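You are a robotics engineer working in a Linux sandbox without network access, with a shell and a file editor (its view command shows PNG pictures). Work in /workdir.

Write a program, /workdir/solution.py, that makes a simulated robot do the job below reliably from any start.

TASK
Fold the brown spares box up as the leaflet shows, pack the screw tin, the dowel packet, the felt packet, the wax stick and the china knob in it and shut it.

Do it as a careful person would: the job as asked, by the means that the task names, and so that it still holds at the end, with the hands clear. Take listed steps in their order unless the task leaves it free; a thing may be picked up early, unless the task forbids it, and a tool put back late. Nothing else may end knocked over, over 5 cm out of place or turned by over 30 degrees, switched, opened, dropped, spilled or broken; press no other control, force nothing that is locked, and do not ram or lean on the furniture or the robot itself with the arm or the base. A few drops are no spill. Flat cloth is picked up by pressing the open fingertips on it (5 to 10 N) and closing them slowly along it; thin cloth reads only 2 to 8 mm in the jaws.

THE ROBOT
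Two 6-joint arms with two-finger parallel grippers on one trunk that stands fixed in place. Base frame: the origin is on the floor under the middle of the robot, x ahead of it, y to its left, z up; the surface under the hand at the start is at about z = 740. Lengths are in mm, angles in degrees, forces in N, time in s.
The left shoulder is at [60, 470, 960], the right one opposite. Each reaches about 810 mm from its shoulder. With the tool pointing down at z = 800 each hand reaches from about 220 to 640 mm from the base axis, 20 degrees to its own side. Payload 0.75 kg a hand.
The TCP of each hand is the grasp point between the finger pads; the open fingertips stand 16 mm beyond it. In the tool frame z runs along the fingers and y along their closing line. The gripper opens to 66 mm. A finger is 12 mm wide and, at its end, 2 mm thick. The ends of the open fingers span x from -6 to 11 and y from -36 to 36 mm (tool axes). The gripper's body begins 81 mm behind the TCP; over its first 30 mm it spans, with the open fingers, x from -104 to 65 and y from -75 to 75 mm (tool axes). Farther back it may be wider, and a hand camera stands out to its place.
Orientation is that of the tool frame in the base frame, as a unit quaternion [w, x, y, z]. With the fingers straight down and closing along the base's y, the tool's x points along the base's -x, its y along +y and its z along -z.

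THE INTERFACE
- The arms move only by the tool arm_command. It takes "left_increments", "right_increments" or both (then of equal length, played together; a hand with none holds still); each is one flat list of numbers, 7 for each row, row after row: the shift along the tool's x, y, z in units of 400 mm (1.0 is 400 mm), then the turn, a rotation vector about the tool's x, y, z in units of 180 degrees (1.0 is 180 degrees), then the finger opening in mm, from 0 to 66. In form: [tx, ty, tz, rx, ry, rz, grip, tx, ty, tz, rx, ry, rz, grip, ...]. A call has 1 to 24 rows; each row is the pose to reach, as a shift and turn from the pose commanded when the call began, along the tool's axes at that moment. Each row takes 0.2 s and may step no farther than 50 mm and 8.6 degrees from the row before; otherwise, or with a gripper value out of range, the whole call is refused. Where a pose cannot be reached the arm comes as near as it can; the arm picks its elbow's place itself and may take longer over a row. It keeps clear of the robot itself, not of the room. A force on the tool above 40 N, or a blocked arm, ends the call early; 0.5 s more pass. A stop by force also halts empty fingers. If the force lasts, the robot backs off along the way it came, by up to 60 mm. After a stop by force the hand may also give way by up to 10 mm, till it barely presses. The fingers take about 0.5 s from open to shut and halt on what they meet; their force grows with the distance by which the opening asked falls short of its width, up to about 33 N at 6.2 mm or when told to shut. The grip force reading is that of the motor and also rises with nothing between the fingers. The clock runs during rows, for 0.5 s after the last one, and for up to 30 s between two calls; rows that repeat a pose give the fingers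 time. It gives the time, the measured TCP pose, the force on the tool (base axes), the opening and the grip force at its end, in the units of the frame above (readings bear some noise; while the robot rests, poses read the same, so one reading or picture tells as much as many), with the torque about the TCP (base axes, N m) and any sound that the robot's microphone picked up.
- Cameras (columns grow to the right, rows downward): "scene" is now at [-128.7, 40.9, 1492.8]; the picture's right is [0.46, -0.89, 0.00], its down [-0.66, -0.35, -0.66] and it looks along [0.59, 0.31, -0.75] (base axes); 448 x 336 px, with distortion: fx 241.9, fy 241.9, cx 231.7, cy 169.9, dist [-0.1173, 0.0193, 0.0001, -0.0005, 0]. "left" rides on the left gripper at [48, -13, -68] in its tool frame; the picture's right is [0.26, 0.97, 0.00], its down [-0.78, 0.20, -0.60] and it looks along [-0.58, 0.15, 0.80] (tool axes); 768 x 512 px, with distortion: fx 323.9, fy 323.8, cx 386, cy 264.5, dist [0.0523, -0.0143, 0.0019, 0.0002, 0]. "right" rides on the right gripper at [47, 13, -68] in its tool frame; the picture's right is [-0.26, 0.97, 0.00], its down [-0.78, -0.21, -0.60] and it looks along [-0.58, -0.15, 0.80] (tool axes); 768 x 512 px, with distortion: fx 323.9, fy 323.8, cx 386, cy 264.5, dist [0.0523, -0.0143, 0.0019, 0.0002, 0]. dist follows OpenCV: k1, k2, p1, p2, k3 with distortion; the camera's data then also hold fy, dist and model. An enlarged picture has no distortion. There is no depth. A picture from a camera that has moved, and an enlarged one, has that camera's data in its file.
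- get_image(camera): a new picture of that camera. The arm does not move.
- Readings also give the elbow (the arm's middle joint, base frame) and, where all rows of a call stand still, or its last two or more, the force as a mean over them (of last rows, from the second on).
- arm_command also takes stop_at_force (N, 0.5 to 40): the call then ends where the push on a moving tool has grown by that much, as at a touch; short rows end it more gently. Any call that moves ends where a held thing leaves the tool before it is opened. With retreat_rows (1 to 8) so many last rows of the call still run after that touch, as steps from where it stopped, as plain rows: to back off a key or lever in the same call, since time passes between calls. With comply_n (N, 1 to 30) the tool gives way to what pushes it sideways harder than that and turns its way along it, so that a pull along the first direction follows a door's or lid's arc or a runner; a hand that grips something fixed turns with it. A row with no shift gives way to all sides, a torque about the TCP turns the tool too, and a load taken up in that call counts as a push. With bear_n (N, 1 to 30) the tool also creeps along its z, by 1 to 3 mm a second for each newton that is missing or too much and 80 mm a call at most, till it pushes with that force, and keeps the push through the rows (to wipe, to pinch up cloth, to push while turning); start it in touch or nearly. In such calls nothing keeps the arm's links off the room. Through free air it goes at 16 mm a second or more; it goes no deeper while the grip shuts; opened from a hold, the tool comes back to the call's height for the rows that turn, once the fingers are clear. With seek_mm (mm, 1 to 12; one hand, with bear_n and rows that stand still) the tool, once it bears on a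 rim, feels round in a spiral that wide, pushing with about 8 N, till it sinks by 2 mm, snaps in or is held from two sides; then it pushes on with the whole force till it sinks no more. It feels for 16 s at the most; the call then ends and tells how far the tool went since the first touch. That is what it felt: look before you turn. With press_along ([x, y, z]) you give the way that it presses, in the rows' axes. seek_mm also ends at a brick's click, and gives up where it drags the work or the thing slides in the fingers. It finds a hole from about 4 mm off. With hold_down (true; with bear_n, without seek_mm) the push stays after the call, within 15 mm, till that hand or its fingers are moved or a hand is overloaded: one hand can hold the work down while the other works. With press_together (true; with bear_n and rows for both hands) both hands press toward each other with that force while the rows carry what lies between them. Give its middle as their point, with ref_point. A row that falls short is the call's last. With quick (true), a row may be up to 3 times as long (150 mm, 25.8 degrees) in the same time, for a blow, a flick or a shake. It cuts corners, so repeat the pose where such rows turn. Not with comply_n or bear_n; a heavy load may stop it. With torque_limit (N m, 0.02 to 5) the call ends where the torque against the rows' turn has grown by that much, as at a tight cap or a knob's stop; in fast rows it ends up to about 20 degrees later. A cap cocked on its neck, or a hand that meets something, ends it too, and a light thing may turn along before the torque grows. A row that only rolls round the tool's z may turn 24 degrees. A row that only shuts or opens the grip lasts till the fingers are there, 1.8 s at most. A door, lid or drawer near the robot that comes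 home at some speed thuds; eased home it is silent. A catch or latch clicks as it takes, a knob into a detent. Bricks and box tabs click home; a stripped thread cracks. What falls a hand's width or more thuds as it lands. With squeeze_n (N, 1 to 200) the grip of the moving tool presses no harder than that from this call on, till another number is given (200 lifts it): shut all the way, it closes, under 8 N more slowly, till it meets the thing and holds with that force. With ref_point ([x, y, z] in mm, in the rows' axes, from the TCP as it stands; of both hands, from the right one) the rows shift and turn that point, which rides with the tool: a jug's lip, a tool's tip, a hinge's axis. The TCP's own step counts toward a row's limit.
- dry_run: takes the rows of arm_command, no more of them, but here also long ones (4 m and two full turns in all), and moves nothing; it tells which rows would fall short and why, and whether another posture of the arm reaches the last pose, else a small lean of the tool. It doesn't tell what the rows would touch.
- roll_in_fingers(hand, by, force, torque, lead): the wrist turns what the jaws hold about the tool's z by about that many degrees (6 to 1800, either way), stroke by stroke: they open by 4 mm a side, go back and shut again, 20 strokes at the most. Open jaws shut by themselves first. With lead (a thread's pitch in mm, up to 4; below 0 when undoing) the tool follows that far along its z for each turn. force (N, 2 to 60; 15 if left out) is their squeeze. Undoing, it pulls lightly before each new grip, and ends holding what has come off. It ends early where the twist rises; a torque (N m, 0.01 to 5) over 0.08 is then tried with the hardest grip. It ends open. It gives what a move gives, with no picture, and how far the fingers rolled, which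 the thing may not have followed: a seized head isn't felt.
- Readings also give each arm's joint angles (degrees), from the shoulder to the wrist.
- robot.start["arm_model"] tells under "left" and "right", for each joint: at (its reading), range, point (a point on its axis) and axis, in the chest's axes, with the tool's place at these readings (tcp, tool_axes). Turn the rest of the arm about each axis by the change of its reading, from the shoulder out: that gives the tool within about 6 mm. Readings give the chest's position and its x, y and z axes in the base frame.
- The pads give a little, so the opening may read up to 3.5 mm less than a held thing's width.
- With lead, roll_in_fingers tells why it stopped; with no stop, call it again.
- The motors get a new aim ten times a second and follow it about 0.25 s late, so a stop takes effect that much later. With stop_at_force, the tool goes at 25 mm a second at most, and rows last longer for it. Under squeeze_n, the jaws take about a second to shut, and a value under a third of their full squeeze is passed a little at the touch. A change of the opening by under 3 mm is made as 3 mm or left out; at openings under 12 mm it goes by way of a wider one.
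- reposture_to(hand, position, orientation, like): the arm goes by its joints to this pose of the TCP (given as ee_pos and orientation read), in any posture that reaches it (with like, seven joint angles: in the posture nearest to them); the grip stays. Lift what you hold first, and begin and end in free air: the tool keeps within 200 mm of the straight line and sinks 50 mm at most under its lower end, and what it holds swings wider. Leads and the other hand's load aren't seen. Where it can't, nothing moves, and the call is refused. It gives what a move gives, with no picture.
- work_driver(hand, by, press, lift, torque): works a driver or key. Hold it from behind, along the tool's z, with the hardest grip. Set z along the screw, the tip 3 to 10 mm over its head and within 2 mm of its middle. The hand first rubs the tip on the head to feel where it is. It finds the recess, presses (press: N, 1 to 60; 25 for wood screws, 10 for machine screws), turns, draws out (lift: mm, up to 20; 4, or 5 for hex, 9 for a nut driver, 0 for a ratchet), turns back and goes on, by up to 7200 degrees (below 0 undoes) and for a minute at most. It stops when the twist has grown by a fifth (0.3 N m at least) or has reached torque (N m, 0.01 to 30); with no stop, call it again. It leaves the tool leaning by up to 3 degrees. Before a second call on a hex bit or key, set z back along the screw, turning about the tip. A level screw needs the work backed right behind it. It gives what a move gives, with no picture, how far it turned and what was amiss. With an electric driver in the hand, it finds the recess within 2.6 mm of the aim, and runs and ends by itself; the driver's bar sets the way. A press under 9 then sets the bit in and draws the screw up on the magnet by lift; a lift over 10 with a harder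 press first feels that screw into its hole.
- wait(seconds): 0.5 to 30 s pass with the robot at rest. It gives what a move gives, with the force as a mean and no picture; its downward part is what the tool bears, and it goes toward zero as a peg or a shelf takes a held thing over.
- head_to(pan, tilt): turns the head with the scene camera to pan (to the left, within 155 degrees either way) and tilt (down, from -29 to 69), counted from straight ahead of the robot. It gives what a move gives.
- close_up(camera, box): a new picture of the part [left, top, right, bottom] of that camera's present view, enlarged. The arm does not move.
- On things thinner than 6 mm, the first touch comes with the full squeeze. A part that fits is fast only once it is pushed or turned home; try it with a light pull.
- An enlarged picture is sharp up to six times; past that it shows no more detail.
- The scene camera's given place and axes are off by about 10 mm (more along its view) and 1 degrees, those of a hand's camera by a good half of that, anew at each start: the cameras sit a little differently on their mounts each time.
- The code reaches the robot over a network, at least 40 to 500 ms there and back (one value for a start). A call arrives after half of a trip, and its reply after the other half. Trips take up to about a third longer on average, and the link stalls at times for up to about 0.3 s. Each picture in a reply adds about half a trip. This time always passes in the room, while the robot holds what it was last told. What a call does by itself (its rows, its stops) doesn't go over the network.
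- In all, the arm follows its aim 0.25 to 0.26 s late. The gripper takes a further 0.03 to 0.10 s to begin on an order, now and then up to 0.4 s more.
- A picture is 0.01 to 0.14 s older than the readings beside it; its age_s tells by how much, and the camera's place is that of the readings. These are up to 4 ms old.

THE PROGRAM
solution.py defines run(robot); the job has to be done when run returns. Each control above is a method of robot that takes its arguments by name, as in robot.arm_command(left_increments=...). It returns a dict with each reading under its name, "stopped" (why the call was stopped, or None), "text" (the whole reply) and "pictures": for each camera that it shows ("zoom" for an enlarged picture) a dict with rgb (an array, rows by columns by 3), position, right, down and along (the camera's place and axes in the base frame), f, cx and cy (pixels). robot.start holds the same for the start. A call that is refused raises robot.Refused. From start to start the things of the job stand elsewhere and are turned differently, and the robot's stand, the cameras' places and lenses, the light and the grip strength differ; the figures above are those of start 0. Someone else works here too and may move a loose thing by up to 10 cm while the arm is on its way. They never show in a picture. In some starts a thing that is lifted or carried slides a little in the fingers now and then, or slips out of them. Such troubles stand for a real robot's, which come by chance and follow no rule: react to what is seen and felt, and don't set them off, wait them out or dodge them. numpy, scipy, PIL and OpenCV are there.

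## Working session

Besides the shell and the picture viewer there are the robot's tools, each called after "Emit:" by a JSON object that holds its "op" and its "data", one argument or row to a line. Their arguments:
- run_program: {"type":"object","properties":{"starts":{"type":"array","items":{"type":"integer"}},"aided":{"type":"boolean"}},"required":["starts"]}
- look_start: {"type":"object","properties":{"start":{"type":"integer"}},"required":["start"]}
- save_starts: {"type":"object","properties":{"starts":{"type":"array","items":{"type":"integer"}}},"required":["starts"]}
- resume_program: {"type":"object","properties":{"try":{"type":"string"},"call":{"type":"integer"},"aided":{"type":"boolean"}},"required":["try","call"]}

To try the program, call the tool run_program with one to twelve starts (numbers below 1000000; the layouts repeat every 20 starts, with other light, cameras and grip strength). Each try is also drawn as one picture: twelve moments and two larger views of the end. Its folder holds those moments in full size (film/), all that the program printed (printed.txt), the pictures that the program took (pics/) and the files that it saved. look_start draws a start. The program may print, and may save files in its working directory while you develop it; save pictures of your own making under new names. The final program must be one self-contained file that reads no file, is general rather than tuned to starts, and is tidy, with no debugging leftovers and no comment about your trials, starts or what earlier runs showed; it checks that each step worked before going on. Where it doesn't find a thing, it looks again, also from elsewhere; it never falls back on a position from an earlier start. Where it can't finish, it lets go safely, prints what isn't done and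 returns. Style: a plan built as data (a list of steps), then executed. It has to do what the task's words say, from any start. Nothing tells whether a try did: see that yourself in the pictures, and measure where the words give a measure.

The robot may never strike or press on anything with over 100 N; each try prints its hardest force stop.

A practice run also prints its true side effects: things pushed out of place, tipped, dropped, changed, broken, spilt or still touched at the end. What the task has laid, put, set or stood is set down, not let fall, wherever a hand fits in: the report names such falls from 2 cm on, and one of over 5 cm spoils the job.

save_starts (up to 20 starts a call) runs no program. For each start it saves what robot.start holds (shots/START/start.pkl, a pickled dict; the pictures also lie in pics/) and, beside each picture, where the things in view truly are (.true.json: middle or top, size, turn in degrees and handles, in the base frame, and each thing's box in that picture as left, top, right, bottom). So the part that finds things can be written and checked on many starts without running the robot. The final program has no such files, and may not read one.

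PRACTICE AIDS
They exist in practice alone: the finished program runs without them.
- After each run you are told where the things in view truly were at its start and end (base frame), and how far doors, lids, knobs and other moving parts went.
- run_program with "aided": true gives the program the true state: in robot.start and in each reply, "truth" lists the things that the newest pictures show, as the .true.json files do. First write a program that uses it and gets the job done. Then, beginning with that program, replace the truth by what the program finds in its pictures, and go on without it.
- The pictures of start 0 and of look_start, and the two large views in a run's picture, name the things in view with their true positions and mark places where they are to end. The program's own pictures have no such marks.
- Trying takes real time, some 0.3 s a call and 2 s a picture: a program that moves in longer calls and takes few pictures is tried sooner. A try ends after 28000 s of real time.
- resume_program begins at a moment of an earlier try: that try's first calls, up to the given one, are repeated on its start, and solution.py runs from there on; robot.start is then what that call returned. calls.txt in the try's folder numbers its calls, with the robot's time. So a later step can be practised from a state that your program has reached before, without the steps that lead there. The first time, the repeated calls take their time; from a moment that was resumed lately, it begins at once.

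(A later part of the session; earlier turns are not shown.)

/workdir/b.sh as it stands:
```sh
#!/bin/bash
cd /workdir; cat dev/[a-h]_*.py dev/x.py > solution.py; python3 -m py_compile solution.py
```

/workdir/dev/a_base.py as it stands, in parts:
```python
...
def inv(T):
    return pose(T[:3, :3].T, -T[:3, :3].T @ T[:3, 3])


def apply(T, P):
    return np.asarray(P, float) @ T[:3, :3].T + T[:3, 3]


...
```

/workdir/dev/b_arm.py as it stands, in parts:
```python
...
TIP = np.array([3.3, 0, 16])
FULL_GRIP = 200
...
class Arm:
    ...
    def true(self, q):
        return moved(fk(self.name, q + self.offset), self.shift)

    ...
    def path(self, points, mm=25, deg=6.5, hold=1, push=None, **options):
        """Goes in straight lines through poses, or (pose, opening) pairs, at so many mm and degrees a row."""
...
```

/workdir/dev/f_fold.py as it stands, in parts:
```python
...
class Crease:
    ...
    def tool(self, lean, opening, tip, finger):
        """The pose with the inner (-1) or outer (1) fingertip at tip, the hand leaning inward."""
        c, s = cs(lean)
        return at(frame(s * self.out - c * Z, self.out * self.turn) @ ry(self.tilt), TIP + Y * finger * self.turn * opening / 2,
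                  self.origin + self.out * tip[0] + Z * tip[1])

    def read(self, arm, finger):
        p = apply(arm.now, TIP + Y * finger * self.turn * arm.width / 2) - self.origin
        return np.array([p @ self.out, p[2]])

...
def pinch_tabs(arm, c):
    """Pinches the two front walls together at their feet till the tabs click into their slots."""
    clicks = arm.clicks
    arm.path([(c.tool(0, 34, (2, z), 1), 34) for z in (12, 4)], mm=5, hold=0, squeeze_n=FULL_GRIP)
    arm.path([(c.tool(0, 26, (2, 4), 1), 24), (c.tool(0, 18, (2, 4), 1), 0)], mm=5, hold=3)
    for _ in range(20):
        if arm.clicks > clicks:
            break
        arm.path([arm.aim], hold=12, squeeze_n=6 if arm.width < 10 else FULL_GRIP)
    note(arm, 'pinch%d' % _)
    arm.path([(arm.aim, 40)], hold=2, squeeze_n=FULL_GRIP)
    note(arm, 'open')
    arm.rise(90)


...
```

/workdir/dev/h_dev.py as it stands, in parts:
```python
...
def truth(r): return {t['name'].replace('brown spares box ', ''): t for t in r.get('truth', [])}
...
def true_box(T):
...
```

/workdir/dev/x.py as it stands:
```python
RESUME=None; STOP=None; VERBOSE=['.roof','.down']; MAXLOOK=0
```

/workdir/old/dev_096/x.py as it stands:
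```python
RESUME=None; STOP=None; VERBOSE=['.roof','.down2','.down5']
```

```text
truly, at the start (base frame, mm): brown spares box middle [448.0, 349.0, 741.0], turned -3.0 degrees; screw tin middle [406.0, 44.0, 753.0], turned -19.0 degrees; brown spares box inside top [448.0, 351.0, 743.0], turned -3.0 degrees; dowel packet middle [400.0, -51.0, 753.0], turned -13.0 degrees; felt packet middle [486.0, 15.0, 752.0], turned -27.0 degrees; wax stick middle [510.0, -88.0, 752.0], turned -24.0 degrees; china knob middle [560.0, -8.0, 756.0], turned -19.0 degrees; flat grey tray middle [470.0, -26.0, 745.0], turned -19.0 degrees; brown spares box back wall middle [453.0, 458.0, 741.0], turned to -0.0 degrees (shut 90.0, open 0.0); brown spares box left side middle [324.0, 355.0, 741.0], turned to 0.0 degrees (shut 90.0, open 0.0); brown spares box left back ear middle [329.0, 462.0, 741.0], turned to 0.0 degrees (shut 90.0, open 0.0); brown spares box front wall middle [443.0, 240.0, 741.0], turned to -0.0 degrees (shut 90.0, open 0.0); brown spares box right side middle [572.0, 343.0, 741.0], turned to 0.0 degrees (shut 90.0, open 0.0); brown spares box right back ear middle [577.0, 451.0, 741.0], turned to 0.0 degrees (shut 90.0, open 0.0); brown spares box left front ear middle [319.0, 247.0, 741.0], turned to -0.0 degrees (shut 90.0, open 0.0); brown spares box lid middle [458.0, 562.0, 741.0], turned to 0.0 degrees (shut 90.0, open 0.0)
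truly, at the end (base frame, mm): brown spares box back wall middle [451.0, 454.0, 769.0], turned to 87.7 degrees (shut 90.0, open 0.0); brown spares box lid middle [450.0, 378.0, 796.0], turned to 92.7 degrees (shut 90.0, open 0.0); brown spares box left lid wing middle [357.0, 375.0, 775.0], turned to 88.1 degrees (shut 90.0, open 0.0); brown spares box left side middle [353.0, 372.0, 769.0], turned to 89.3 degrees (shut 90.0, open 0.0); brown spares box wall top middle [450.0, 292.0, 797.0], turned to 89.0 degrees (shut 90.0, open 0.0); brown spares box right lid wing middle [542.0, 374.0, 775.0], turned to 89.8 degrees (shut 90.0, open 0.0); brown spares box lid flap middle [450.0, 301.0, 772.0], turned to 87.1 degrees (shut 90.0, open 0.0); brown spares box right side middle [547.0, 370.0, 769.0], turned to 89.3 degrees (shut 90.0, open 0.0); brown spares box front wall middle [450.0, 289.0, 769.0], turned to 89.5 degrees (shut 90.0, open 0.0)
truly, parts that move: brown spares box back wall turns from 90 (shut) to 0 (open) degrees: -0 at the start, -0.2 to 87.7 on the way, 87.7 at the end; brown spares box left side turns from 90 (shut) to 0 (open) degrees: 0 at the start, 0 to 150.4 on the way, 89.3 at the end; brown spares box left back ear turns from 90 (shut) to 0 (open) degrees: 0 at the start, -42.2 to 140.7 on the way, 89.5 at the end; brown spares box front wall turns from 90 (shut) to 0 (open) degrees: -0 at the start, -0.1 to 116.9 on the way, 89.5 at the end; brown spares box right side turns from 90 (shut) to 0 (open) degrees: 0 at the start, 0 to 151.2 on the way, 89.3 at the end; brown spares box right back ear turns from 90 (shut) to 0 (open) degrees: 0 at the start, -38.4 to 141.9 on the way, 89.5 at the end; brown spares box left front ear turns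 from 90 (shut) to 0 (open) degrees: -0 at the start, -42.2 to 154.5 on the way, 89.6 at the end; brown spares box lid turns from 90 (shut) to 0 (open) degrees: 0 at the start, -0.1 to 92.7 on the way, 92.7 at the end

0@0 
1@1 calibrated 0.97 
2@62 L >rs=14 B-12+2-1| sq66 >rs=27| sq85 >rs=49| sq159 (rs=142 rfe=-11 rbe=-11) >rs=83 B-14+2-1| >| sq164 (rs=151 rfe=-38 rbe=-38) >rs=90 rfe=-16 rbe=-16 B-19+1-0| >| L >ls=19 B+12+1+1| sq73 >ls=38| sq121 >ls=69| [t0 m15]sq153 (ls=150 rs=88 lfe=-42 rfe=-16 lbe=-42 rbe=-16) >ls=87 lfe=-18 lbe=-17 B+10+0+0| >| 
3@426 ear143 >ls=82 lbe=80| 
4@462 ear147 >rs=84 rbe=82| 
5@498 ear140 >lfe=80| 
6@533 ear142 >rfe=82| 
7@569 L >wt=14 B+1+9-0| sq62 >wt=20 B-1+12-0 ERR wt:20/14| sq70 >wt=34 ERR wt:34/23 iw:0/12| > ERR wt:34/23 iw:0/12| sq122 >wt=68 ERR wt:68/57 iw:0/13| sq149 >wt=90 ERR wt:90/79 iw:0/13| 
8@756 L >fw=21 B-0+9-1 ERR wt:91/80 iw:0/13| sq75 >lfe=85 fw=32 B-0+14-1 ERR wt:88/78 iw:0/12| >lfe=81 ERR wt:88/78 iw:0/12| sq115 (ls=79 rs=81 lfe=124 rfe=136 lbe=79 rbe=80 fw=95 wt=63 iw=11) >ls=78 lfe=99 fw=51 wt=74 B+1+18-1 ERR wt:74/65 iw:0/11| sq119 (ls=51 rs=51 lfe=154 rfe=155 fw=117 wt=40 iw=7) >ls=68 rs=75 lfe=109 rfe=78 rbe=76 fw=66 wt=70 B+1+11-0 ERR iw:0/9| 
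9@909 sq94 >ls=84 lfe=102 rfe=94 rbe=81 ERR iw:0/9| sq94 >ls=84 lfe=90 ERR iw:0/9| 
10@964 sq95 >rs=90 ERR iw:0/9| 
11@993 .roof w53 F4 y409 (ls=88 rs=90 lfe=92 rfe=91 fw=82 wt=86 iw=13) .down w49 F3 y415 (ls=91 fw=89 wt=97 iw=21) .down^ w52 F3 y419 (lfe=89 fw=79 wt=88 iw=14) .down34 w47 F5 y419 (fw=86 iw=37) .down67 w34 F4 y417 (wt=98 iw=48) pinch3 click (fw=90 wt=80 iw=100) open >ls=90 rfe=90 fw=90 wt=90 iw=90 B+3+14-0 ERR wt:90/80| press 
12@1027 >| L >lf=30| sq121 >lf=71| 
13@1120 >| L >llw=21| sq86 >llw=45| sq149 >llw=87| 
14@1241 L >rlw=30| sq122 >rlw=72| [t5 m25]sq149 >rlw=91| 
15@1346 >lf=78| >bw=30 ld=5 llw=92 lf=69 ERR ld:5/10| press 
16@1396 sc1.0 do1.0 fe1.0 wa1.0 ch1.0 tr0.9 
17@1409 sc0.9 held48 sc1.0 
18@1433 rim2.6 do1.0 fe1.0 wa1.0 ch1.0 tr0.9 do1.0 held33 do1.0 
19@1478 fe1.0 held39 fe1.0 
20@1501 wa1.0 held22 wa1.0 
21@1524 ch1.0 held29 ch1.0 
22@1547 rim2.6 tr1.0 
23@1568 >bw=27 ld=9 llw=87| >bw=87 ld=91 ERR lf:70/87| 
24@1606 
25@1607

start 237: the program ran to its end; ended at 2691 s after 1811 calls; force stops 1, the hardest at 45 N; side effects: none; picture: runs/115_start237/film.png
truly, at the start (base frame, mm): brown spares box middle [413.0, 380.0, 741.0], turned -29.0 degrees; screw tin middle [534.0, 16.0, 753.0], turned -158.0 degrees; brown spares box inside top [414.0, 382.0, 743.0], turned -29.0 degrees; dowel packet middle [476.0, 92.0, 753.0], turned -152.0 degrees; felt packet middle [455.0, -14.0, 752.0], turned -166.0 degrees; wax stick middle [369.0, 48.0, 752.0], turned -163.0 degrees; china knob middle [383.0, -46.0, 756.0], turned -158.0 degrees; flat grey tray middle [440.0, 27.0, 745.0], turned -158.0 degrees; brown spares box inner wall middle [329.0, 231.0, 741.0], turned to -0.0 degrees (shut 90.0, open 0.0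); brown spares box left front ear middle [252.0, 347.0, 741.0], turned to -0.0 degrees (shut 90.0, open 0.0); brown spares box wall top middle [344.0, 258.0, 741.0], turned to -0.0 degrees (shut 90.0, open 0.0); brown spares box front wall middle [360.0, 285.0, 741.0], turned to -0.0 degrees (shut 90.0, open 0.0); brown spares box left side middle [305.0, 441.0, 741.0], turned to 0.0 degrees (shut 90.0, open 0.0); brown spares box right front ear middle [468.0, 225.0, 741.0], turned to -0.0 degrees (shut 90.0, open 0.0)
truly, at the end (base frame, mm): brown spares box back wall middle [403.0, 474.0, 769.0], turned to 87.7 degrees (shut 90.0, open 0.0); brown spares box lid middle [403.0, 398.0, 796.0], turned to 92.8 degrees (shut 90.0, open 0.0); brown spares box left lid wing middle [311.0, 395.0, 775.0], turned to 88.1 degrees (shut 90.0, open 0.0); brown spares box left side middle [306.0, 391.0, 769.0], turned to 89.4 degrees (shut 90.0, open 0.0); brown spares box wall top middle [404.0, 313.0, 797.0], turned to 88.4 degrees (shut 90.0, open 0.0); brown spares box right lid wing middle [496.0, 395.0, 775.0], turned to 88.1 degrees (shut 90.0, open 0.0); brown spares box right side middle [500.0, 392.0, 769.0], turned to 89.4 degrees (shut 90.0, open 0.0); brown spares box lid flap middle [404.0, 321.0, 772.0], turned to 87.0 degrees (shut 90.0, open 0.0); brown spares box front wall middle [404.0, 309.0, 769.0], turned to 89.5 degrees (shut 90.0, open 0.0)
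truly, parts that move: brown spares box inner wall turns from 90 (shut) to 0 (open) degrees: -0 at the start, -2.2 to 108.1 on the way, 90.9 at the end; brown spares box left front ear turns from 90 (shut) to 0 (open) degrees: -0 at the start, -28.2 to 153.8 on the way, 89.6 at the end; brown spares box wall top turns from 90 (shut) to 0 (open) degrees: -0 at the start, -0 to 148 on the way, 88.4 at the end; brown spares box front wall turns from 90 (shut) to 0 (open) degrees: -0 at the start, -0.1 to 116.4 on the way, 89.5 at the end; brown spares box left side turns from 90 (shut) to 0 (open) degrees: 0 at the start, 0 to 147 on the way, 89.4 at the end; brown spares box right front ear turns from 90 (shut) to 0 (open) degrees: -0 at the start, -34.6 to 155 on the way, 89.6 at the end; brown spares box left back ear turns from 90 (shut) to 0 (open) degrees: 0 at the start, -28.4 to 142.2 on the way, 89.5 at the end; brown spares box back wall turns from 90 (shut) to 0 (open) degrees: -0 at the start, -0.6 to 87.7 on the way, 87.7 at the end

0@0 
1@1 calibrated 0.96 
2@60 L >ls=24| sq80 >ls=44| sq122 >ls=69| [t10 m14]>| sq152 (ls=147 lfe=-28 lbe=-28) >ls=84 lfe=-11 lbe=-12 B+15+0+0| L >rs=15 B-11+1-1| sq67 >rs=33 B-11+3-0| [t5 m25]sq121 >rs=69 B-11+2-0| [t5 m25]sq162 (ls=84 rs=147 lfe=-12 rfe=-24 lbe=-12 rbe=-24) >rs=86 rfe=-7 rbe=-8 B-17+1-0| >| [t5 m25]sq164 (rs=150 rfe=-35 rbe=-35) >rs=90 rfe=-15 rbe=-15 B-19+1-0| 
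3@405 ear146 >ls=74 lbe=81| 
4@441 ear148 >rs=80 rbe=82 B-10-4-2| 
5@477 ear134 >ls=77 lfe=79| 
6@512 ear142 >rfe=81| 
7@547 [t0 m10]>| L >wt=1 B-1+10-0| L >wt=2 B-1+9-0| L >wt=10 B+0+10-1| sq57 >wt=15 B-2+13-1| [t0 m14]>| sq64 >wt=27| sq80 >wt=30 B-2+19-1| sq85 >wt=38 B-4+9-1| [t0 m14]>| sq121 >wt=65 B-2+8-0| sq150 (ls=78 rs=81 lfe=91 rfe=91 lbe=80 rbe=80 wt=148 iw=8) >wt=85 B-3+8-0| 
8@911 L >fw=13 B-2+14-1| [t0 m15]>| sq63 >fw=26 B-4+14-1| sq82 >fw=31 ERR fw:31/36| sq90 >lfe=95 fw=47 wt=72| sq119 (ls=52 rs=52 lfe=154 rfe=155 fw=116 wt=51 iw=-2) >ls=68 rs=73 lfe=102 rfe=88 rbe=77 fw=62 B+0+10-1| 
9@1094 sq95 >ls=82 lfe=95 rfe=93| sq95 >ls=82 rbe=80| 
10@1149 sq95 >rs=90| 
11@1177 .roof w53 F3 y449 (ls=89 rs=89 lfe=104 rfe=91 fw=85 wt=91 iw=3) .down w50 F18 y451 (ls=92 fw=88 iw=10) .down^ w53 F4 y457 (lfe=95 fw=83 iw=3) .down20 w48 F14 y457 (wt=86 iw=29) .down39 w41 F3 y455 (lfe=90 fw=88 wt=97 iw=33) .down58 w31 F4 y455 (iw=50) pinch19 (ls=89 wt=76 iw=104) open click >ls=90 lfe=90 fw=90 wt=90 iw=90 B+7+14+1| press 
12@1230 >| L >lf=30| sq121 >lf=68 B-1-9+0| 
13@1323 >| L STOP [('work', 1514), ('lift', 1035)] extra0 [-8.5 -0.6 16.3] [-2.5  0.1  0.6] Backing off from lift: stopped in row 2 (left hand): the force on the tool passed its limit at 45 N (the readings are from after the stop); the commanded pose is now the measured one
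>llw=21| sq86 >llw=46| sq150 (wt=94 iw=86 llw=154 lf=67) >llw=87| 
14@1444 L >rlw=14| sq75 >rlw=38 B-7-5+2| [t5 m25]sq149 >rlw=88| 
15@1549 >| >bw=28 ld=6| press 
16@1599 sc1.0 do1.0 fe1.0 wa1.0 ch0.9 tr0.9 
17@1612 rim2.6 sc1.0 do1.0 fe1.0 wa1.0 ch1.0 tr0.9 sc0.9 held48 sc1.0 
18@1657 do1.0 held33 do1.0 
19@1681 fe1.0 held39 fe0.9 
20@1704 wa1.0 held22 wa1.0 
21@1728 ch1.0 held30 ch1.0 
22@1751 rim2.6 tr0.9 
23@1772 >rbe=84| >bw=87 ld=88 lf=88 ERR ld:88/93| 
24@1810 
25@1811

start 238: the program ran to its end; ended at 2432 s after 1693 calls; force stops 0; side effects: none; picture: runs/115_start238/film.png
truly, at the start (base frame, mm): brown spares box middle [489.0, 378.0, 741.0], turned 15.0 degrees; screw tin middle [372.0, -31.0, 753.0], turned 68.0 degrees; brown spares box inside top [489.0, 379.0, 743.0], turned 15.0 degrees; dowel packet middle [466.0, -43.0, 753.0], turned 74.0 degrees; felt packet middle [406.0, 47.0, 752.0], turned 60.0 degrees; wax stick middle [510.0, 65.0, 752.0], turned 63.0 degrees; china knob middle [433.0, 120.0, 756.0], turned 68.0 degrees; flat grey tray middle [446.0, 29.0, 745.0], turned 68.0 degrees; brown spares box left front ear middle [397.0, 242.0, 741.0], turned to -0.0 degrees (shut 90.0, open 0.0); brown spares box left side middle [369.0, 346.0, 741.0], turned to 0.0 degrees (shut 90.0, open 0.0); brown spares box front wall middle [517.0, 272.0, 741.0], turned to -0.0 degrees (shut 90.0, open 0.0); brown spares box wall top middle [525.0, 242.0, 741.0], turned to -0.0 degrees (shut 90.0, open 0.0); brown spares box left back ear middle [342.0, 450.0, 741.0], turned to 0.0 degrees (shut 90.0, open 0.0); brown spares box inner wall middle [533.0, 213.0, 741.0], turned to -0.0 degrees (shut 90.0, open 0.0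); brown spares box back wall middle [461.0, 483.0, 741.0], turned to -0.0 degrees (shut 90.0, open 0.0); brown spares box right front ear middle [637.0, 306.0, 741.0], turned to -0.0 degrees (shut 90.0, open 0.0)
truly, at the end (base frame, mm): brown spares box back wall middle [446.0, 486.0, 769.0], turned to 87.8 degrees (shut 90.0, open 0.0); brown spares box left lid wing middle [353.0, 407.0, 774.0], turned to 88.1 degrees (shut 90.0, open 0.0); brown spares box lid middle [446.0, 411.0, 795.0], turned to 93.3 degrees (shut 90.0, open 0.0); brown spares box left side middle [349.0, 403.0, 769.0], turned to 89.4 degrees (shut 90.0, open 0.0); brown spares box wall top middle [446.0, 325.0, 796.0], turned to 90.6 degrees (shut 90.0, open 0.0); brown spares box lid flap middle [446.0, 333.0, 771.0], turned to 86.5 degrees (shut 90.0, open 0.0); brown spares box right lid wing middle [538.0, 408.0, 774.0], turned to 88.4 degrees (shut 90.0, open 0.0); brown spares box front wall middle [446.0, 322.0, 769.0], turned to 89.5 degrees (shut 90.0, open 0.0); brown spares box right side middle [543.0, 404.0, 769.0], turned to 89.4 degrees (shut 90.0, open 0.0)
truly, parts that move: brown spares box left front ear turns from 90 (shut) to 0 (open) degrees: -0 at the start, -27.9 to 153.1 on the way, 89.6 at the end; brown spares box left side turns from 90 (shut) to 0 (open) degrees: 0 at the start, 0 to 147 on the way, 89.4 at the end; brown spares box front wall turns from 90 (shut) to 0 (open) degrees: -0 at the start, -0.1 to 114.7 on the way, 89.5 at the end; brown spares box wall top turns from 90 (shut) to 0 (open) degrees: -0 at the start, -0 to 149.5 on the way, 90.6 at the end; brown spares box left back ear turns from 90 (shut) to 0 (open) degrees: 0 at the start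, -27.9 to 141.8 on the way, 89.5 at the end; brown spares box inner wall turns from 90 (shut) to 0 (open) degrees: -0 at the start, -2.9 to 107.9 on the way, 88.6 at the end; brown spares box back wall turns from 90 (shut) to 0 (open) degrees: -0 at the start, -0.1 to 87.8 on the way, 87.8 at the end; brown spares box right front ear turns from 90 (shut) to 0 (open) degrees: -0 at the start, -26.6 to 153.2 on the way, 89.6 at the end

0@0 
1@1 calibrated 0.96 
2@55 L >ls=22 B+8+2+0| sq77 >ls=42| [t0 m14]sq122 >ls=69| >| sq153 (ls=147 lfe=-28 lbe=-28) >ls=86 lfe=-12 lbe=-12 B+16-0+1| [t0 m13]L >rs=24 B-10+1-1| sq80 >rs=39 B-20+3-2| [t5 m25]sq122 >rs=69 B-11+1-1| [t5 m25]sq162 (ls=85 rs=148 lfe=-12 rfe=-27 lbe=-12 rbe=-27) >rs=87 rfe=-10 rbe=-11 B-18+3-1| >| 
3@366 ear148 >ls=73 lbe=81| 
4@402 ear148 >rs=74 rbe=83| 
5@438 ear134 >ls=78 lfe=80| 
6@473 ear136 >rs=78 rfe=81| 
7@508 L >wt=1| L >wt=12 B+0+9-0| sq60 >wt=21| sq72 >wt=32| >| sq88 >wt=47| sq122 >wt=64| sq149 >wt=86 B-2+8-0| 
8@762 L >fw=22 B-0+9-0| sq76 >fw=34 wt=82 B-3+15-0| >| sq115 (ls=72 rs=72 lfe=148 rfe=148 lbe=79 rbe=82 fw=102 wt=66) >ls=73 rs=74 lfe=88 fw=53 wt=72 B-0+16-1| sq119 (ls=54 rs=54 lfe=153 rfe=153 fw=115 wt=50 iw=-3) >ls=70 rs=70 lfe=108 rfe=91 fw=62 B-1+13-1| 
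9@919 sq95 >ls=86 lfe=95| 
10@947 sq94 >rs=87| 
11@976 .roof w53 F3 y438 (ls=88 rs=88 lfe=101 rfe=100 fw=83 wt=91 iw=3) .down w50 F18 y439 (ls=92 rs=91 lfe=103 rfe=103 fw=87 iw=10) .down^ w53 F3 y449 (lfe=94 rfe=94 fw=82 wt=95 iw=3) .down22 w48 F12 y448 (fw=85 wt=84 iw=33) .down41 w41 F4 y447 (lfe=90 rfe=90 fw=88 wt=97) .down61 w30 F6 y447 (iw=52) pinch2 click (wt=81 iw=100) open >ls=90 lfe=90 fw=90 wt=90 iw=90 B+0+16+0| press 
12@1010 >| L >lf=10| sq70 >lf=36| sq121 >lf=70| 
13@1133 >| L >llw=0| L >llw=6| L >llw=34| sq122 >llw=70| [t0 m14]sq150 (wt=95 iw=85 llw=155 lf=69) >llw=88| 
14@1330 [t0 m13]L >rlw=17| sq79 >rlw=44| sq149 >rlw=89| 
15@1433 >| [t0 m14]>bw=28 ld=6| press 
16@1482 sc1.0 do1.0 fe1.0 wa1.0 ch1.0 tr0.9 
17@1495 sc1.0 held48 sc1.0 
18@1519 rim2.4 do1.0 fe1.0 wa1.0 ch1.0 tr1.0 do1.0 held33 do1.0 
19@1564 fe1.0 held39 fe1.0 
20@1587 wa1.0 held22 wa1.0 
21@1610 ch1.0 held29 ch1.0 
22@1633 rim2.4 tr1.0 
23@1654 >| >bw=87 ld=87 lf=88 ERR ld:87/93| 
24@1692 
25@1693

start 239: the program ran to its end; ended at 2420 s after 1636 calls; force stops 0; side effects: none; picture: runs/115_start239/film.png
truly, at the start (base frame, mm): brown spares box middle [458.0, 397.0, 741.0], turned -9.0 degrees; screw tin middle [477.0, 126.0, 753.0], turned -90.0 degrees; brown spares box inside top [459.0, 399.0, 743.0], turned -9.0 degrees; dowel packet middle [385.0, 101.0, 753.0], turned -84.0 degrees; felt packet middle [475.0, 41.0, 752.0], turned -98.0 degrees; wax stick middle [385.0, -15.0, 752.0], turned -95.0 degrees; china knob middle [477.0, -37.0, 756.0], turned -90.0 degrees; flat grey tray middle [431.0, 43.0, 745.0], turned -90.0 degrees; brown spares box left side middle [336.0, 416.0, 741.0], turned to 0.0 degrees (shut 90.0, open 0.0); brown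 spares box back wall middle [475.0, 505.0, 741.0], turned to -0.0 degrees (shut 90.0, open 0.0); brown spares box front wall middle [442.0, 289.0, 741.0], turned to -0.0 degrees (shut 90.0, open 0.0); brown spares box wall top middle [437.0, 258.0, 741.0], turned to -0.0 degrees (shut 90.0, open 0.0); brown spares box right side middle [581.0, 378.0, 741.0], turned to 0.0 degrees (shut 90.0, open 0.0); brown spares box left back ear middle [352.0, 522.0, 741.0], turned to 0.0 degrees (shut 90.0, open 0.0); brown spares box left front ear middle [320.0, 309.0, 741.0], turned to -0.0 degrees (shut 90.0, open 0.0); brown spares box inner wall middle [432.0, 228.0, 741.0], turned to -0.0 degrees (shut 90.0, open 0.0)
truly, at the end (base frame, mm): brown spares box left lid wing middle [356.0, 420.0, 775.0], turned to 88.1 degrees (shut 90.0, open 0.0); brown spares box lid middle [448.0, 424.0, 796.0], turned to 92.6 degrees (shut 90.0, open 0.0); brown spares box back wall middle [448.0, 499.0, 769.0], turned to 87.9 degrees (shut 90.0, open 0.0); brown spares box left side middle [351.0, 416.0, 769.0], turned to 89.3 degrees (shut 90.0, open 0.0); brown spares box wall top middle [449.0, 338.0, 796.0], turned to 90.5 degrees (shut 90.0, open 0.0); brown spares box lid flap middle [449.0, 347.0, 772.0], turned to 87.2 degrees (shut 90.0, open 0.0); brown spares box right lid wing middle [540.0, 421.0, 775.0], turned to 89.8 degrees (shut 90.0, open 0.0); brown spares box front wall middle [449.0, 335.0, 769.0], turned to 89.5 degrees (shut 90.0, open 0.0); brown spares box right side middle [545.0, 417.0, 769.0], turned to 89.4 degrees (shut 90.0, open 0.0)
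truly, parts that move: brown spares box left side turns from 90 (shut) to 0 (open) degrees: 0 at the start, 0 to 149.6 on the way, 89.3 at the end; brown spares box back wall turns from 90 (shut) to 0 (open) degrees: -0 at the start, -0.2 to 87.9 on the way, 87.9 at the end; brown spares box front wall turns from 90 (shut) to 0 (open) degrees: -0 at the start, -0.1 to 110.7 on the way, 89.5 at the end; brown spares box wall top turns from 90 (shut) to 0 (open) degrees: -0 at the start, -0 to 150.6 on the way, 90.5 at the end; brown spares box right side turns from 90 (shut) to 0 (open) degrees: 0 at the start, 0 to 149.6 on the way, 89.4 at the end; brown spares box left back ear turns from 90 (shut) to 0 (open) degrees: 0 at the start, -39.6 to 141.3 on the way, 89.7 at the end; brown spares box left front ear turns from 90 (shut) to 0 (open) degrees: -0 at the start, -39.5 to 149.1 on the way, 89.6 at the end; brown spares box inner wall turns from 90 (shut) to 0 (open) degrees: -0 at the start, -1.8 to 108.7 on the way, 88.7 at the end

0@0 
1@1 calibrated 0.98 
2@57 L >ls=24 B+10-0+1| sq80 >ls=40| sq122 >ls=70| >| sq153 (ls=150 lfe=-40 lbe=-40) >ls=85 lfe=-17 lbe=-17 B+12-0+0| [t0 m13]L >rs=1 B-8+1-1| L >rs=21 B-15+0-1| [t5 m23]sq75 >rs=37 B-15+1-0| [t5 m25]sq122 >rs=70 B-9+1-1| >| [t5 m25]sq163 (ls=86 rs=150 lfe=-17 rfe=-31 lbe=-17 rbe=-32) >rs=88 rfe=-12 rbe=-13 B-15+1-1| 
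3@405 ear143 >ls=80 lbe=80| 
4@441 ear150 >rs=77 rbe=83| 
5@477 ear140 >lfe=80| 
6@512 ear139 >rs=81 rfe=83| 
7@547 L >wt=10 B-0+13-1| sq57 >wt=19 B-2+9-1| >| sq69 >wt=31| sq87 >wt=45| sq121 >wt=66| sq150 (ls=79 rs=80 lfe=93 rfe=93 lbe=80 rbe=82 wt=151 iw=7) >wt=87| 
8@758 L >fw=14 B-2+14-1| >| sq65 >fw=26| sq82 >lfe=93 fw=45 wt=75| sq115 (ls=58 rs=58 lfe=147 rfe=147 fw=110 wt=59 iw=-2) >ls=69 rs=72 lfe=107 fw=59 wt=70 B-0+12-1| 
9@908 sq94 >ls=83 lfe=88 rfe=88| sq94 >ls=86| 
10@963 sq94 >rs=89| 
11@991 .roof w53 F5 y456 (ls=89 rs=89 lfe=100 rfe=96 fw=79 wt=95 iw=3) .down w50 F17 y456 (ls=92 rs=92 lfe=103 rfe=99 fw=82 wt=90 iw=17) .down^ w54 F3 y464 (lfe=89 rfe=89 fw=79 wt=95 iw=5) .down22 w48 F12 y465 (fw=82 wt=70 iw=53) .down43 w39 F3 y461 (fw=88 wt=89 iw=46) pinch3 click (wt=80 iw=100) open >ls=90 fw=90 wt=90 iw=90 B-1+16+0 ERR wt:90/81| press 
12@1025 >| L >lf=12 B+0-9+0| sq72 >lf=38| sq121 >lf=70| 
13@1147 >| L >llw=29| sq121 >llw=71| [t0 m15]sq150 (wt=95 iw=85 llw=155 lf=69) >llw=86| 
14@1268 [t0 m14]L >rlw=23| sq89 >rlw=49| sq150 (llw=87 rlw=158) >rlw=91| 
15@1374 >lf=76| [t0 m13]>bw=29 ld=5 lf=71 ERR ld:5/9| press 
16@1423 sc1.0 do1.0 fe1.0 wa1.0 ch1.0 tr0.9 
17@1436 sc0.9 held48 sc1.0 
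18@1460 do1.0 held33 do1.0 
19@1484 fe1.0 held39 fe1.0 
20@1508 wa1.0 held22 wa1.0 
21@1532 rim2.7 ch0.9 tr1.0 ch1.0 held29 ch1.0 
22@1576 rim2.7 tr1.0 
23@1597 >lf=48 q0.66 ERR lf:48/69| >bw=87 ld=87 llw=90 lf=88 ERR ld:87/93| 
24@1635 
25@1636
```

```bash
cd /workdir; for d in runs/09[5-9]_* runs/10[0-6]_*; do echo -n "$(basename $d | sed s/_start/:/) "; grep -o 'pinch[0-9]* \(click \)\?\(([^)]*) \)\?open \(click\)\?' $d/printed.txt | sed 's/([^)]*) //; s/open//' | tr '\n' ' '; echo -n '| '; done; echo; sed -n 950,1000p runs/115_start227/calls.txt | tr '\n' ';'; ls runs/115_start227/pics | awk -F_ '$1>=940' | grep png | tr '\n' ' '
```

```text
095:18 pinch19   pinch4 click   | 095:7 pinch7 click   | 096:17 pinch3 click   | 096:18 pinch3 click   | 096:6 pinch19  click | 096:8 pinch19  click | 097:22 pinch7 click   | 097:24 pinch2 click   | 097:25 pinch10 click   | 097:29 pinch5 click   | 097:30 pinch2 click   | 097:31 pinch9 click   | 097:32 pinch16 click   | 097:33 pinch19  click | 098:30 | 099:29 | 100:120 | 100:121 | 100:123 | 100:127 | 100:134 | 100:135 | 100:136 | 100:139 | 100:149 | 100:150 | 101:121 pinch2   | 101:123 pinch8   | 101:135 pinch9   | 101:141 pinch2   | 101:150 pinch2   | 101:155 pinch8   | 101:30 pinch19  click | 101:32 pinch2   | 102:30 | 103:30 | 104:30 | 105:201 | 105:202 | 105:203 | 105:204 | 105:205 | 105:206 | 105:208 | 105:210 | 105:211 | 105:212 | 105:213 | 105:215 | 106:204 pinch1 click   | 106:208 pinch2 click   | 106:213 pinch19   | 
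950 1339.9 s wait;951 1343.2 s reposture_to;952 1344.5 s arm_command;953 1346.2 s arm_command;954 1350.5 s arm_command;955 1351.7 s arm_command;956 1353.1 s arm_command;957 1355.2 s arm_command;958 1356.8 s arm_command;959 1357.6 s arm_command;960 1359.3 s arm_command;961 1360.1 s arm_command;962 1361.4 s arm_command;963 1363.0 s arm_command;964 1366.2 s arm_command;965 1369.4 s arm_command;966 1372.6 s arm_command;967 1375.8 s arm_command;968 1378.9 s arm_command;969 1382.1 s arm_command;970 1385.3 s arm_command;971 1388.5 s arm_command;972 1391.7 s arm_command;973 1394.9 s arm_command;974 1398.0 s arm_command;975 1401.2 s arm_command;976 1404.4 s arm_command;977 1407.6 s arm_command;978 1410.8 s arm_command;979 1414.0 s arm_command;980 1417.2 s arm_command;981 1420.3 s arm_command;982 1423.5 s arm_command;983 1426.7 s arm_command;984 1428.1 s arm_command;985 1429.5 s arm_command;986 1430.7 s arm_command;987 1432.7 s reposture_to;988 1433.7 s wait;989 1433.8 s get_image;990 1435.1 s wait;991 1437.1 s reposture_to;992 1438.2 s wait;993 1438.3 s get_image;994 1439.5 s wait;995 1441.1 s reposture_to;996 1442.2 s wait;997 1442.3 s get_image;998 1443.6 s wait;999 1446.2 s reposture_to;1000 1447.2 s wait;1000_left.png 1005_left.png 1009_left.png 1013_left.png 1054_left.png 1058_left.png 1062_left.png 1066_left.png 1082_left.png 1086_left.png 1090_left.png 1094_left.png 1133_left.png 1137_left.png 1141_left.png 1145_left.png 1149_left.png 1153_left.png 1158_left.png 942_left.png 947_left.png 951_left.png 955_left.png 971_left.png 975_left.png 979_left.png 983_left.png 
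```

```bash
cd /workdir && python3 - <<'EOF'
s=open('dev/f_fold.py').read()
s=s.replace("""        arm.path([arm.aim], hold=12, squeeze_n=6 if arm.width < 10 else FULL_GRIP)
""","""        note(arm, '.pin')
        arm.path([arm.aim], hold=12, squeeze_n=6 if arm.width < 10 else FULL_GRIP)
""")
s=s.replace("""    arm.path([(c.tool(0, 26, (2, 4), 1), 24), (c.tool(0, 18, (2, 4), 1), 0)], mm=5, hold=3)
""","""    note(arm, '.pin')
    arm.path([(c.tool(0, 26, (2, 4), 1), 24), (c.tool(0, 18, (2, 4), 1), 0)], mm=5, hold=3)
""")
open('dev/f_fold.py','w').write(s)
open('dev/x.py','w').write('''RESUME=('115_start227',11); STOP=12; VERBOSE=['.down']; MAXLOOK=1
_note=note
def note(arm,tag):
    if tag.startswith('.pin') and arm.robot:
        T=truth(arm.reply); b=true_box(T); I=inv(b.pose)
        tips=[apply(I@arm.now,TIP+Y*k*arm.width/2) for k in (1,-1)]
        print('\\n',tag,'w%.1f f%.0f'%(arm.width,arm.reply['left_finger_force']),arm.force,'fw%.1f wt%.1f iw%.1f'%(b['front wall'],b['wall top'],b['inner wall']),*[t+[0,81.6,0] for t in tips],'yaw%.1f'%b.yaw,'click' in arm.reply['text'],end='')
    else: _note(arm,tag)
''')
EOF
./b.sh
```

```text
(no output)
```

Emit:
{"op": "resume_program", "data": {
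  "try": "115_start227",
  "call": 950,
  "aided": true
}}

```text
start 227: the program ran to its end; ended at 1436 s after 48 calls; force stops 1, the hardest at 40 N; side effects: none; picture: runs/116_start227/film.png
truly, at the start (base frame, mm): brown spares box middle [423.0, 401.0, 741.0], turned 30.0 degrees; screw tin middle [457.0, 99.0, 753.0], turned -93.0 degrees; brown spares box inside top [423.0, 403.0, 743.0], turned 30.0 degrees; dowel packet middle [363.0, 80.0, 753.0], turned -87.0 degrees; felt packet middle [450.0, 15.0, 752.0], turned -101.0 degrees; wax stick middle [357.0, -36.0, 752.0], turned -98.0 degrees; china knob middle [447.0, -63.0, 756.0], turned -93.0 degrees; brown spares box front wall middle [478.0, 306.0, 741.0], turned to -0.0 degrees (shut 90.0, open 0.0); brown spares box wall top middle [493.0, 280.0, 741.0], turned to -0.0 degrees (shut 90.0, open 0.0); brown spares box left side middle [316.0, 339.0, 741.0], turned to 0.0 degrees (shut 90.0, open 0.0); brown spares box left front ear middle [370.0, 246.0, 741.0], turned to -0.0 degrees (shut 90.0, open 0.0); brown spares box inner wall middle [508.0, 253.0, 741.0], turned to -0.0 degrees (shut 90.0, open 0.0); brown spares box right side middle [531.0, 463.0, 741.0], turned to -0.0 degrees (shut 90.0, open 0.0); brown spares box back wall middle [369.0, 496.0, 741.0], turned to -0.0 degrees (shut 90.0, open 0.0); brown spares box right front ear middle [585.0, 370.0, 741.0], turned to -0.0 degrees (shut 90.0, open 0.0); brown spares box left back ear middle [262.0, 432.0, 741.0], turned to 0.0 degrees (shut 90.0, open 0.0)
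truly, at the end (base frame, mm): brown spares box middle [436.0, 441.0, 742.0], turned -2.0 degrees; screw tin middle [457.0, 99.0, 753.0], turned -93.0 degrees; brown spares box inside top [436.0, 443.0, 743.0], turned -2.0 degrees; dowel packet middle [363.0, 80.0, 753.0], turned -87.0 degrees; felt packet middle [450.0, 15.0, 752.0], turned -101.0 degrees; wax stick middle [357.0, -36.0, 752.0], turned -98.0 degrees; china knob middle [447.0, -63.0, 756.0], turned -93.0 degrees; brown spares box wall top middle [434.0, 363.0, 796.0], turned to 94.3 degrees (shut 90.0, open 0.0); brown spares box inner wall middle [434.0, 367.0, 769.0], turned to 85.0 degrees (shut 90.0, open 0.0); brown spares box front wall middle [434.0, 359.0, 769.0], turned to 89.5 degrees (shut 90.0, open 0.0); brown spares box left side middle [339.0, 444.0, 769.0], turned to 90.2 degrees (shut 90.0, open 0.0); brown spares box right side middle [532.0, 439.0, 769.0], turned to 90.1 degrees (shut 90.0, open 0.0); brown spares box left back ear middle [370.0, 527.0, 769.0], turned to 78.1 degrees (shut 90.0, open 0.0); brown spares box right back ear middle [505.0, 522.0, 769.0], turned to 80.5 degrees (shut 90.0, open 0.0); brown spares box back wall middle [439.0, 551.0, 742.0], turned to -0.1 degrees (shut 90.0, open 0.0); brown spares box lid middle [441.0, 654.0, 741.0], turned to 0.1 degrees (shut 90.0, open 0.0)
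truly, parts that move: brown spares box front wall turns from 90 (shut) to 0 (open) degrees: -0 at the start, -0.1 to 116.8 on the way, 89.5 at the end; brown spares box wall top turns from 90 (shut) to 0 (open) degrees: -0 at the start, -0 to 150.2 on the way, 94.3 at the end; brown spares box left side turns from 90 (shut) to 0 (open) degrees: 0 at the start, 0 to 151.1 on the way, 90.2 at the end; brown spares box left front ear turns from 90 (shut) to 0 (open) degrees: -0 at the start, -44.7 to 153.3 on the way, 89.6 at the end; brown spares box inner wall turns from 90 (shut) to 0 (open) degrees: -0 at the start, -1.8 to 108.8 on the way, 85 at the end; brown spares box right side turns from 90 (shut) to 0 (open) degrees: -0 at the start, -0 to 149 on the way, 90.1 at the end; brown spares box back wall turns from 90 (shut) to 0 (open) degrees: -0 at the start, -1.2 to 0.1 on the way, -0.1 at the end; brown spares box right front ear turns from 90 (shut) to 0 (open) degrees: -0 at the start, -29.3 to 154.1 on the way, 89.6 at the end

11@950 .down w50 F17 y451 (ls=92 rs=92 lfe=100 rfe=101 fw=86 wt=92 iw=13) .down^ w53 F3 y458 (lfe=89 rfe=90 fw=81 wt=96 iw=3) .down27 w49 F8 y458 (fw=84 wt=82 iw=40) .down49 w38 F3 y458 (fw=88 wt=97) 
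 .pin w34.7 f2 [-0.1 -1.3  5.4] fw88.8 wt97.8 iw52.4 [-9.6 32.5 12.6] [-9.8 -2.2 12.8] yaw-0.2 False
 .pin w24.5 f21 [-2.1  2.4  3. ] fw88.9 wt96.5 iw63.9 [-9.2 22.8 11.7] [-9.3 -1.7 11.7] yaw-0.0 False
 .pin w24.1 f21 [-1.4  1.7  3.4] fw88.9 wt95.4 iw65.4 [-9.5 22.5 11.7] [-9.6 -1.6 11.7] yaw-0.1 False
 .pin w23.8 f20 [-2.1  1.3  4.3] fw88.9 wt94.3 iw66.9 [-9.4 22.3 11.6] [-9.6 -1.5 11.6] yaw-0.1 False
 .pin w23.5 f20 [-2.7  1.7  5.4] fw88.9 wt93.3 iw68.3 [-9.4 22.1 11.6] [-9.5 -1.4 11.6] yaw-0.1 False
 .pin w23.1 f19 [-1.4  1.7  4.9] fw89.0 wt92.2 iw69.7 [-9.3 21.6 11.6] [-9.4 -1.5 11.6] yaw-0.1 False
 .pin w22.8 f18 [-1.8  1.9  5.6] fw88.9 wt91.3 iw71.1 [-9.5 21.3 11.6] [-9.6 -1.5 11.6] yaw-0.0 False
 .pin w22.4 f22 [-2.5  0.5  3.7] fw88.9 wt90.1 iw72.8 [-9.5 20.7 11.6] [-9.6 -1.7 11.6] yaw0.1 False
 .pin w22.1 f21 [-1.2 -0.3  4.2] fw88.9 wt89.0 iw74.5 [-9.3 20.4 11.6] [-9.5 -1.7 11.6] yaw0.1 False
 .pin w21.8 f20 [-3.4  0.8  5.3] fw88.9 wt87.9 iw76.1 [-9.3 20.  11.4] [-9.4 -1.8 11.5] yaw0.1 False
 .pin w21.4 f19 [-1.9  0.1  5.4] fw88.8 wt86.9 iw77.6 [-9.5 19.6 11.4] [-9.6 -1.8 11.4] yaw0.1 False
 .pin w21.1 f18 [-2.4  0.6  5.8] fw88.8 wt85.9 iw79.0 [-9.5 19.2 11.4] [-9.7 -1.9 11.4] yaw0.1 False
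 .pin w18.4 f17 [-1.8 -0.6  2. ] fw88.9 wt79.4 iw88.8 [-9.2 16.8 11.7] [-9.4 -1.6 11.7] yaw0.1 False
 .pin w18.0 f16 [-0.7 -0.9  2.6] fw88.9 wt78.7 iw89.8 [-9.3 16.6 11.8] [-9.5 -1.4 11.8] yaw0.1 False
 .pin w17.0 f22 [ 0.1 -0.8  4.8] fw89.0 wt77.4 iw92.0 [-9.3 15.6 11.7] [-9.4 -1.4 11.8] yaw0.1 False
 .pin w16.7 f23 [-0.4 -1.9  4.5] fw89.1 wt76.3 iw93.7 [-9.4 15.  11.7] [-9.5 -1.7 11.8] yaw0.1 False
 .pin w8.2 f22 [-0.4 -0.1  0.7] fw89.9 wt71.3 iw108.8 [-9.3  6.8 11.4] [-9.4 -1.4 11.5] yaw-0.0 Falsepinch16 click (wt=80 iw=100) open >fw=90 wt=90 iw=90 B+6+15+1 ERR wt:90/81| press 
12@998
```

```bash
cd /workdir && cat > dev/x.py <<'EOF'
RESUME=('115_start227',11); STOP=12; VERBOSE=['.none']; MAXLOOK=1
_note=note; N=[0]
def note(arm,tag):
    if (tag.startswith('.pin') or tag.startswith('.down') or tag=='.roof') and arm.robot:
        T=truth(arm.reply); b=true_box(T); I=inv(b.pose)
        tips=[apply(I@P,TIP+Y*arm.width/2) for P in (arm.now,arm.aim,arm.true(arm.sent))]
        print('\n',tag,'w%.1f f%.0f'%(arm.width,arm.reply['left_finger_force']),arm.force,'wt%.0f iw%.0f'%(b['wall top'],b['inner wall']),*[t[1:]+[81.6,0] for t in tips],arm.q-arm.sent,arm.reply['stopped'],end='')
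        N[0]+=tag=='.pin'
        if N[0]>2: print(arm.reply['text']); raise Done
    else: _note(arm,tag)
EOF
./b.sh
```

```text
(no output)
```

Emit:
{"op": "resume_program", "data": {
  "try": "115_start227",
  "call": 950,
  "aided": true
}}

```text
start 227: the program ran to its end; ended at 1364 s after 12 calls; force stops 0; side effects: spares front is still touched; spares inner is still touched; picture: runs/117_start227/film.png
truly, at the start (base frame, mm): brown spares box middle [423.0, 401.0, 741.0], turned 30.0 degrees; screw tin middle [457.0, 99.0, 753.0], turned -93.0 degrees; brown spares box inside top [423.0, 403.0, 743.0], turned 30.0 degrees; dowel packet middle [363.0, 80.0, 753.0], turned -87.0 degrees; felt packet middle [450.0, 15.0, 752.0], turned -101.0 degrees; wax stick middle [357.0, -36.0, 752.0], turned -98.0 degrees; china knob middle [447.0, -63.0, 756.0], turned -93.0 degrees; brown spares box front wall middle [478.0, 306.0, 741.0], turned to -0.0 degrees (shut 90.0, open 0.0); brown spares box wall top middle [493.0, 280.0, 741.0], turned to -0.0 degrees (shut 90.0, open 0.0); brown spares box left side middle [316.0, 339.0, 741.0], turned to 0.0 degrees (shut 90.0, open 0.0); brown spares box left front ear middle [370.0, 246.0, 741.0], turned to -0.0 degrees (shut 90.0, open 0.0); brown spares box inner wall middle [508.0, 253.0, 741.0], turned to -0.0 degrees (shut 90.0, open 0.0); brown spares box right side middle [531.0, 463.0, 741.0], turned to -0.0 degrees (shut 90.0, open 0.0); brown spares box back wall middle [369.0, 496.0, 741.0], turned to -0.0 degrees (shut 90.0, open 0.0); brown spares box right front ear middle [585.0, 370.0, 741.0], turned to -0.0 degrees (shut 90.0, open 0.0); brown spares box left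 back ear middle [262.0, 432.0, 741.0], turned to 0.0 degrees (shut 90.0, open 0.0)
truly, at the end (base frame, mm): brown spares box middle [433.0, 435.0, 742.0], turned -1.0 degrees; screw tin middle [457.0, 99.0, 753.0], turned -93.0 degrees; brown spares box inside top [433.0, 437.0, 744.0], turned -1.0 degrees; dowel packet middle [363.0, 80.0, 753.0], turned -87.0 degrees; felt packet middle [450.0, 15.0, 752.0], turned -101.0 degrees; wax stick middle [357.0, -36.0, 752.0], turned -98.0 degrees; china knob middle [447.0, -63.0, 756.0], turned -93.0 degrees; brown spares box inner wall middle [432.0, 368.0, 771.0], turned to 67.9 degrees (shut 90.0, open 0.0); brown spares box front wall middle [431.0, 353.0, 770.0], turned to 88.9 degrees (shut 90.0, open 0.0); brown spares box wall top middle [431.0, 356.0, 797.0], turned to 93.5 degrees (shut 90.0, open 0.0); brown spares box left side middle [337.0, 437.0, 770.0], turned to 90.3 degrees (shut 90.0, open 0.0); brown spares box right side middle [529.0, 433.0, 770.0], turned to 90.3 degrees (shut 90.0, open 0.0); brown spares box left back ear middle [367.0, 521.0, 770.0], turned to 78.1 degrees (shut 90.0, open 0.0); brown spares box right back ear middle [502.0, 517.0, 770.0], turned to 80.5 degrees (shut 90.0, open 0.0); brown spares box back wall middle [435.0, 544.0, 743.0], turned to -0.6 degrees (shut 90.0, open 0.0); brown spares box lid middle [437.0, 648.0, 742.0], turned to 0.2 degrees (shut 90.0, open 0.0)
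truly, parts that move: brown spares box front wall turns from 90 (shut) to 0 (open) degrees: -0 at the start, -0 to 89 on the way, 88.9 at the end; brown spares box wall top turns from 90 (shut) to 0 (open) degrees: -0 at the start, -0 to 97.6 on the way, 93.5 at the end; brown spares box left side turns from 90 (shut) to 0 (open) degrees: 0 at the start, 0 to 91.5 on the way, 90.3 at the end; brown spares box left front ear turns from 90 (shut) to 0 (open) degrees: -0 at the start, -0 to 100.1 on the way, 89.6 at the end; brown spares box inner wall turns from 90 (shut) to 0 (open) degrees: -0 at the start, -1.3 to 67.9 on the way, 67.9 at the end; brown spares box right side turns from 90 (shut) to 0 (open) degrees: -0 at the start, -0 to 91.6 on the way, 90.3 at the end; brown spares box back wall turns from 90 (shut) to 0 (open) degrees: -0 at the start, -0.6 to -0 on the way, -0.6 at the end; brown spares box right front ear turns from 90 (shut) to 0 (open) degrees: -0 at the start, -0 to -0 on the way, -0 at the end

11@950 
 .roof w53.0 f0 [ 2.2 -2.2 -0.3] wt94 iw4 [42.3 57. ] [43.  56.4] [42.5 69.6] [ 0.2  1.9 -0.   0.4  0.1  0.2] None
 .down w50.0 f0 [ 0.3 -5.7 15.1] wt92 iw12 [43.  49.7] [47.5 47.4] [48.1 46.9] [ 0.9 -0.  -0.6 -0.4  0.6  0.7] None
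 .down^ w53.0 f0 [-3.1  1.3  0.4] wt96 iw3 [41.  57.8] [41.7 56.4] [39.4 60.5] [-0.2 -0.   0.7  0.3 -0.3 -0.3] None
 .down24 w47.3 f1 [ 4.8 -1.7  5.5] wt79 iw43 [41.2 39.5] [39.8 42.6] [40.5 42.1] [ 0.2  0.6 -0.2 -0.8 -0.1  0. ] None
 .down47 w39.1 f0 [1.1 1.  3.5] wt97 iw40 [35.2 26.7] [33.5 28.8] [34.7 27.2] [-0.   0.1  0.   0.   0.3 -0.1] None
 .pin w32.6 f2 [0.  0.  4.4] wt98 iw56 [30.7  4.2] [32.1  4. ] [32.8  4.8] [ 0.2  0.2 -0.3  0.3  0.4  0. ] None
 .pin w26.2 f22 [-3.7  2.   0. ] wt96 iw65 [24.7  4.8] [25.9  4. ] [23.   7.5] [-0.1  0.2  0.4 -0.2  0.1  0.4] None
 .pin w25.5 f21 [-2.   0.6  0. ] wt94 iw68 [24.  5.] [25.6  4. ] [22.6  7.5] [-0.   0.3  0.3 -0.1  0.1  0.4] Nonetime_s: 1363.8
left_ee_pos: [423.2, 369.1, 763.1]
left_orientation: [-0.022, -0.052, 0.998, -0.021]
left_ft_force: [-2.0, 0.6, 0.0]
left_mean force: [-2.51, 0.94, 0.22]
left_ft_torque: [-0.1, -0.05, 0.03]
left_grip_width: 25.5
left_finger_force: 20.6
left_joint angles: [13.9, 28.3, 0.0, 112.8, 4.7, 40.8, 16.2]
left_elbow: [249.0, 423.1, 1195.9]
right_ee_pos: [349.0, -451.7, 1002.7]
right_orientation: [0.008, -0.002, 1.0, 0.001]
right_ft_force: [0.3, 0.0, -0.9]
right_mean force: [-0.14, -0.08, -0.02]
right_ft_torque: [0.01, 0.03, 0.01]
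right_grip_width: 66.0
right_finger_force: 0.0
right_joint angles: [3.6, -12.4, 0.0, 114.6, 0.0, 77.0, 3.4]
right_elbow: [54.1, -469.9, 1266.0]
left joints allow a turn about the tool's z of: [190.0, -160.0]
chest position: [-0.1, 0.1, 960.1]
chest axes: [[1.0, 0.0, 0.0], [0.0, 1.0, 0.0], [0.0, 0.0, 1.0]]
head pan, tilt: [10.7, 58.3]
stops so far: 1, the hardest at 40 N
RAISED 
FAILED roll the front wall over the ears
```

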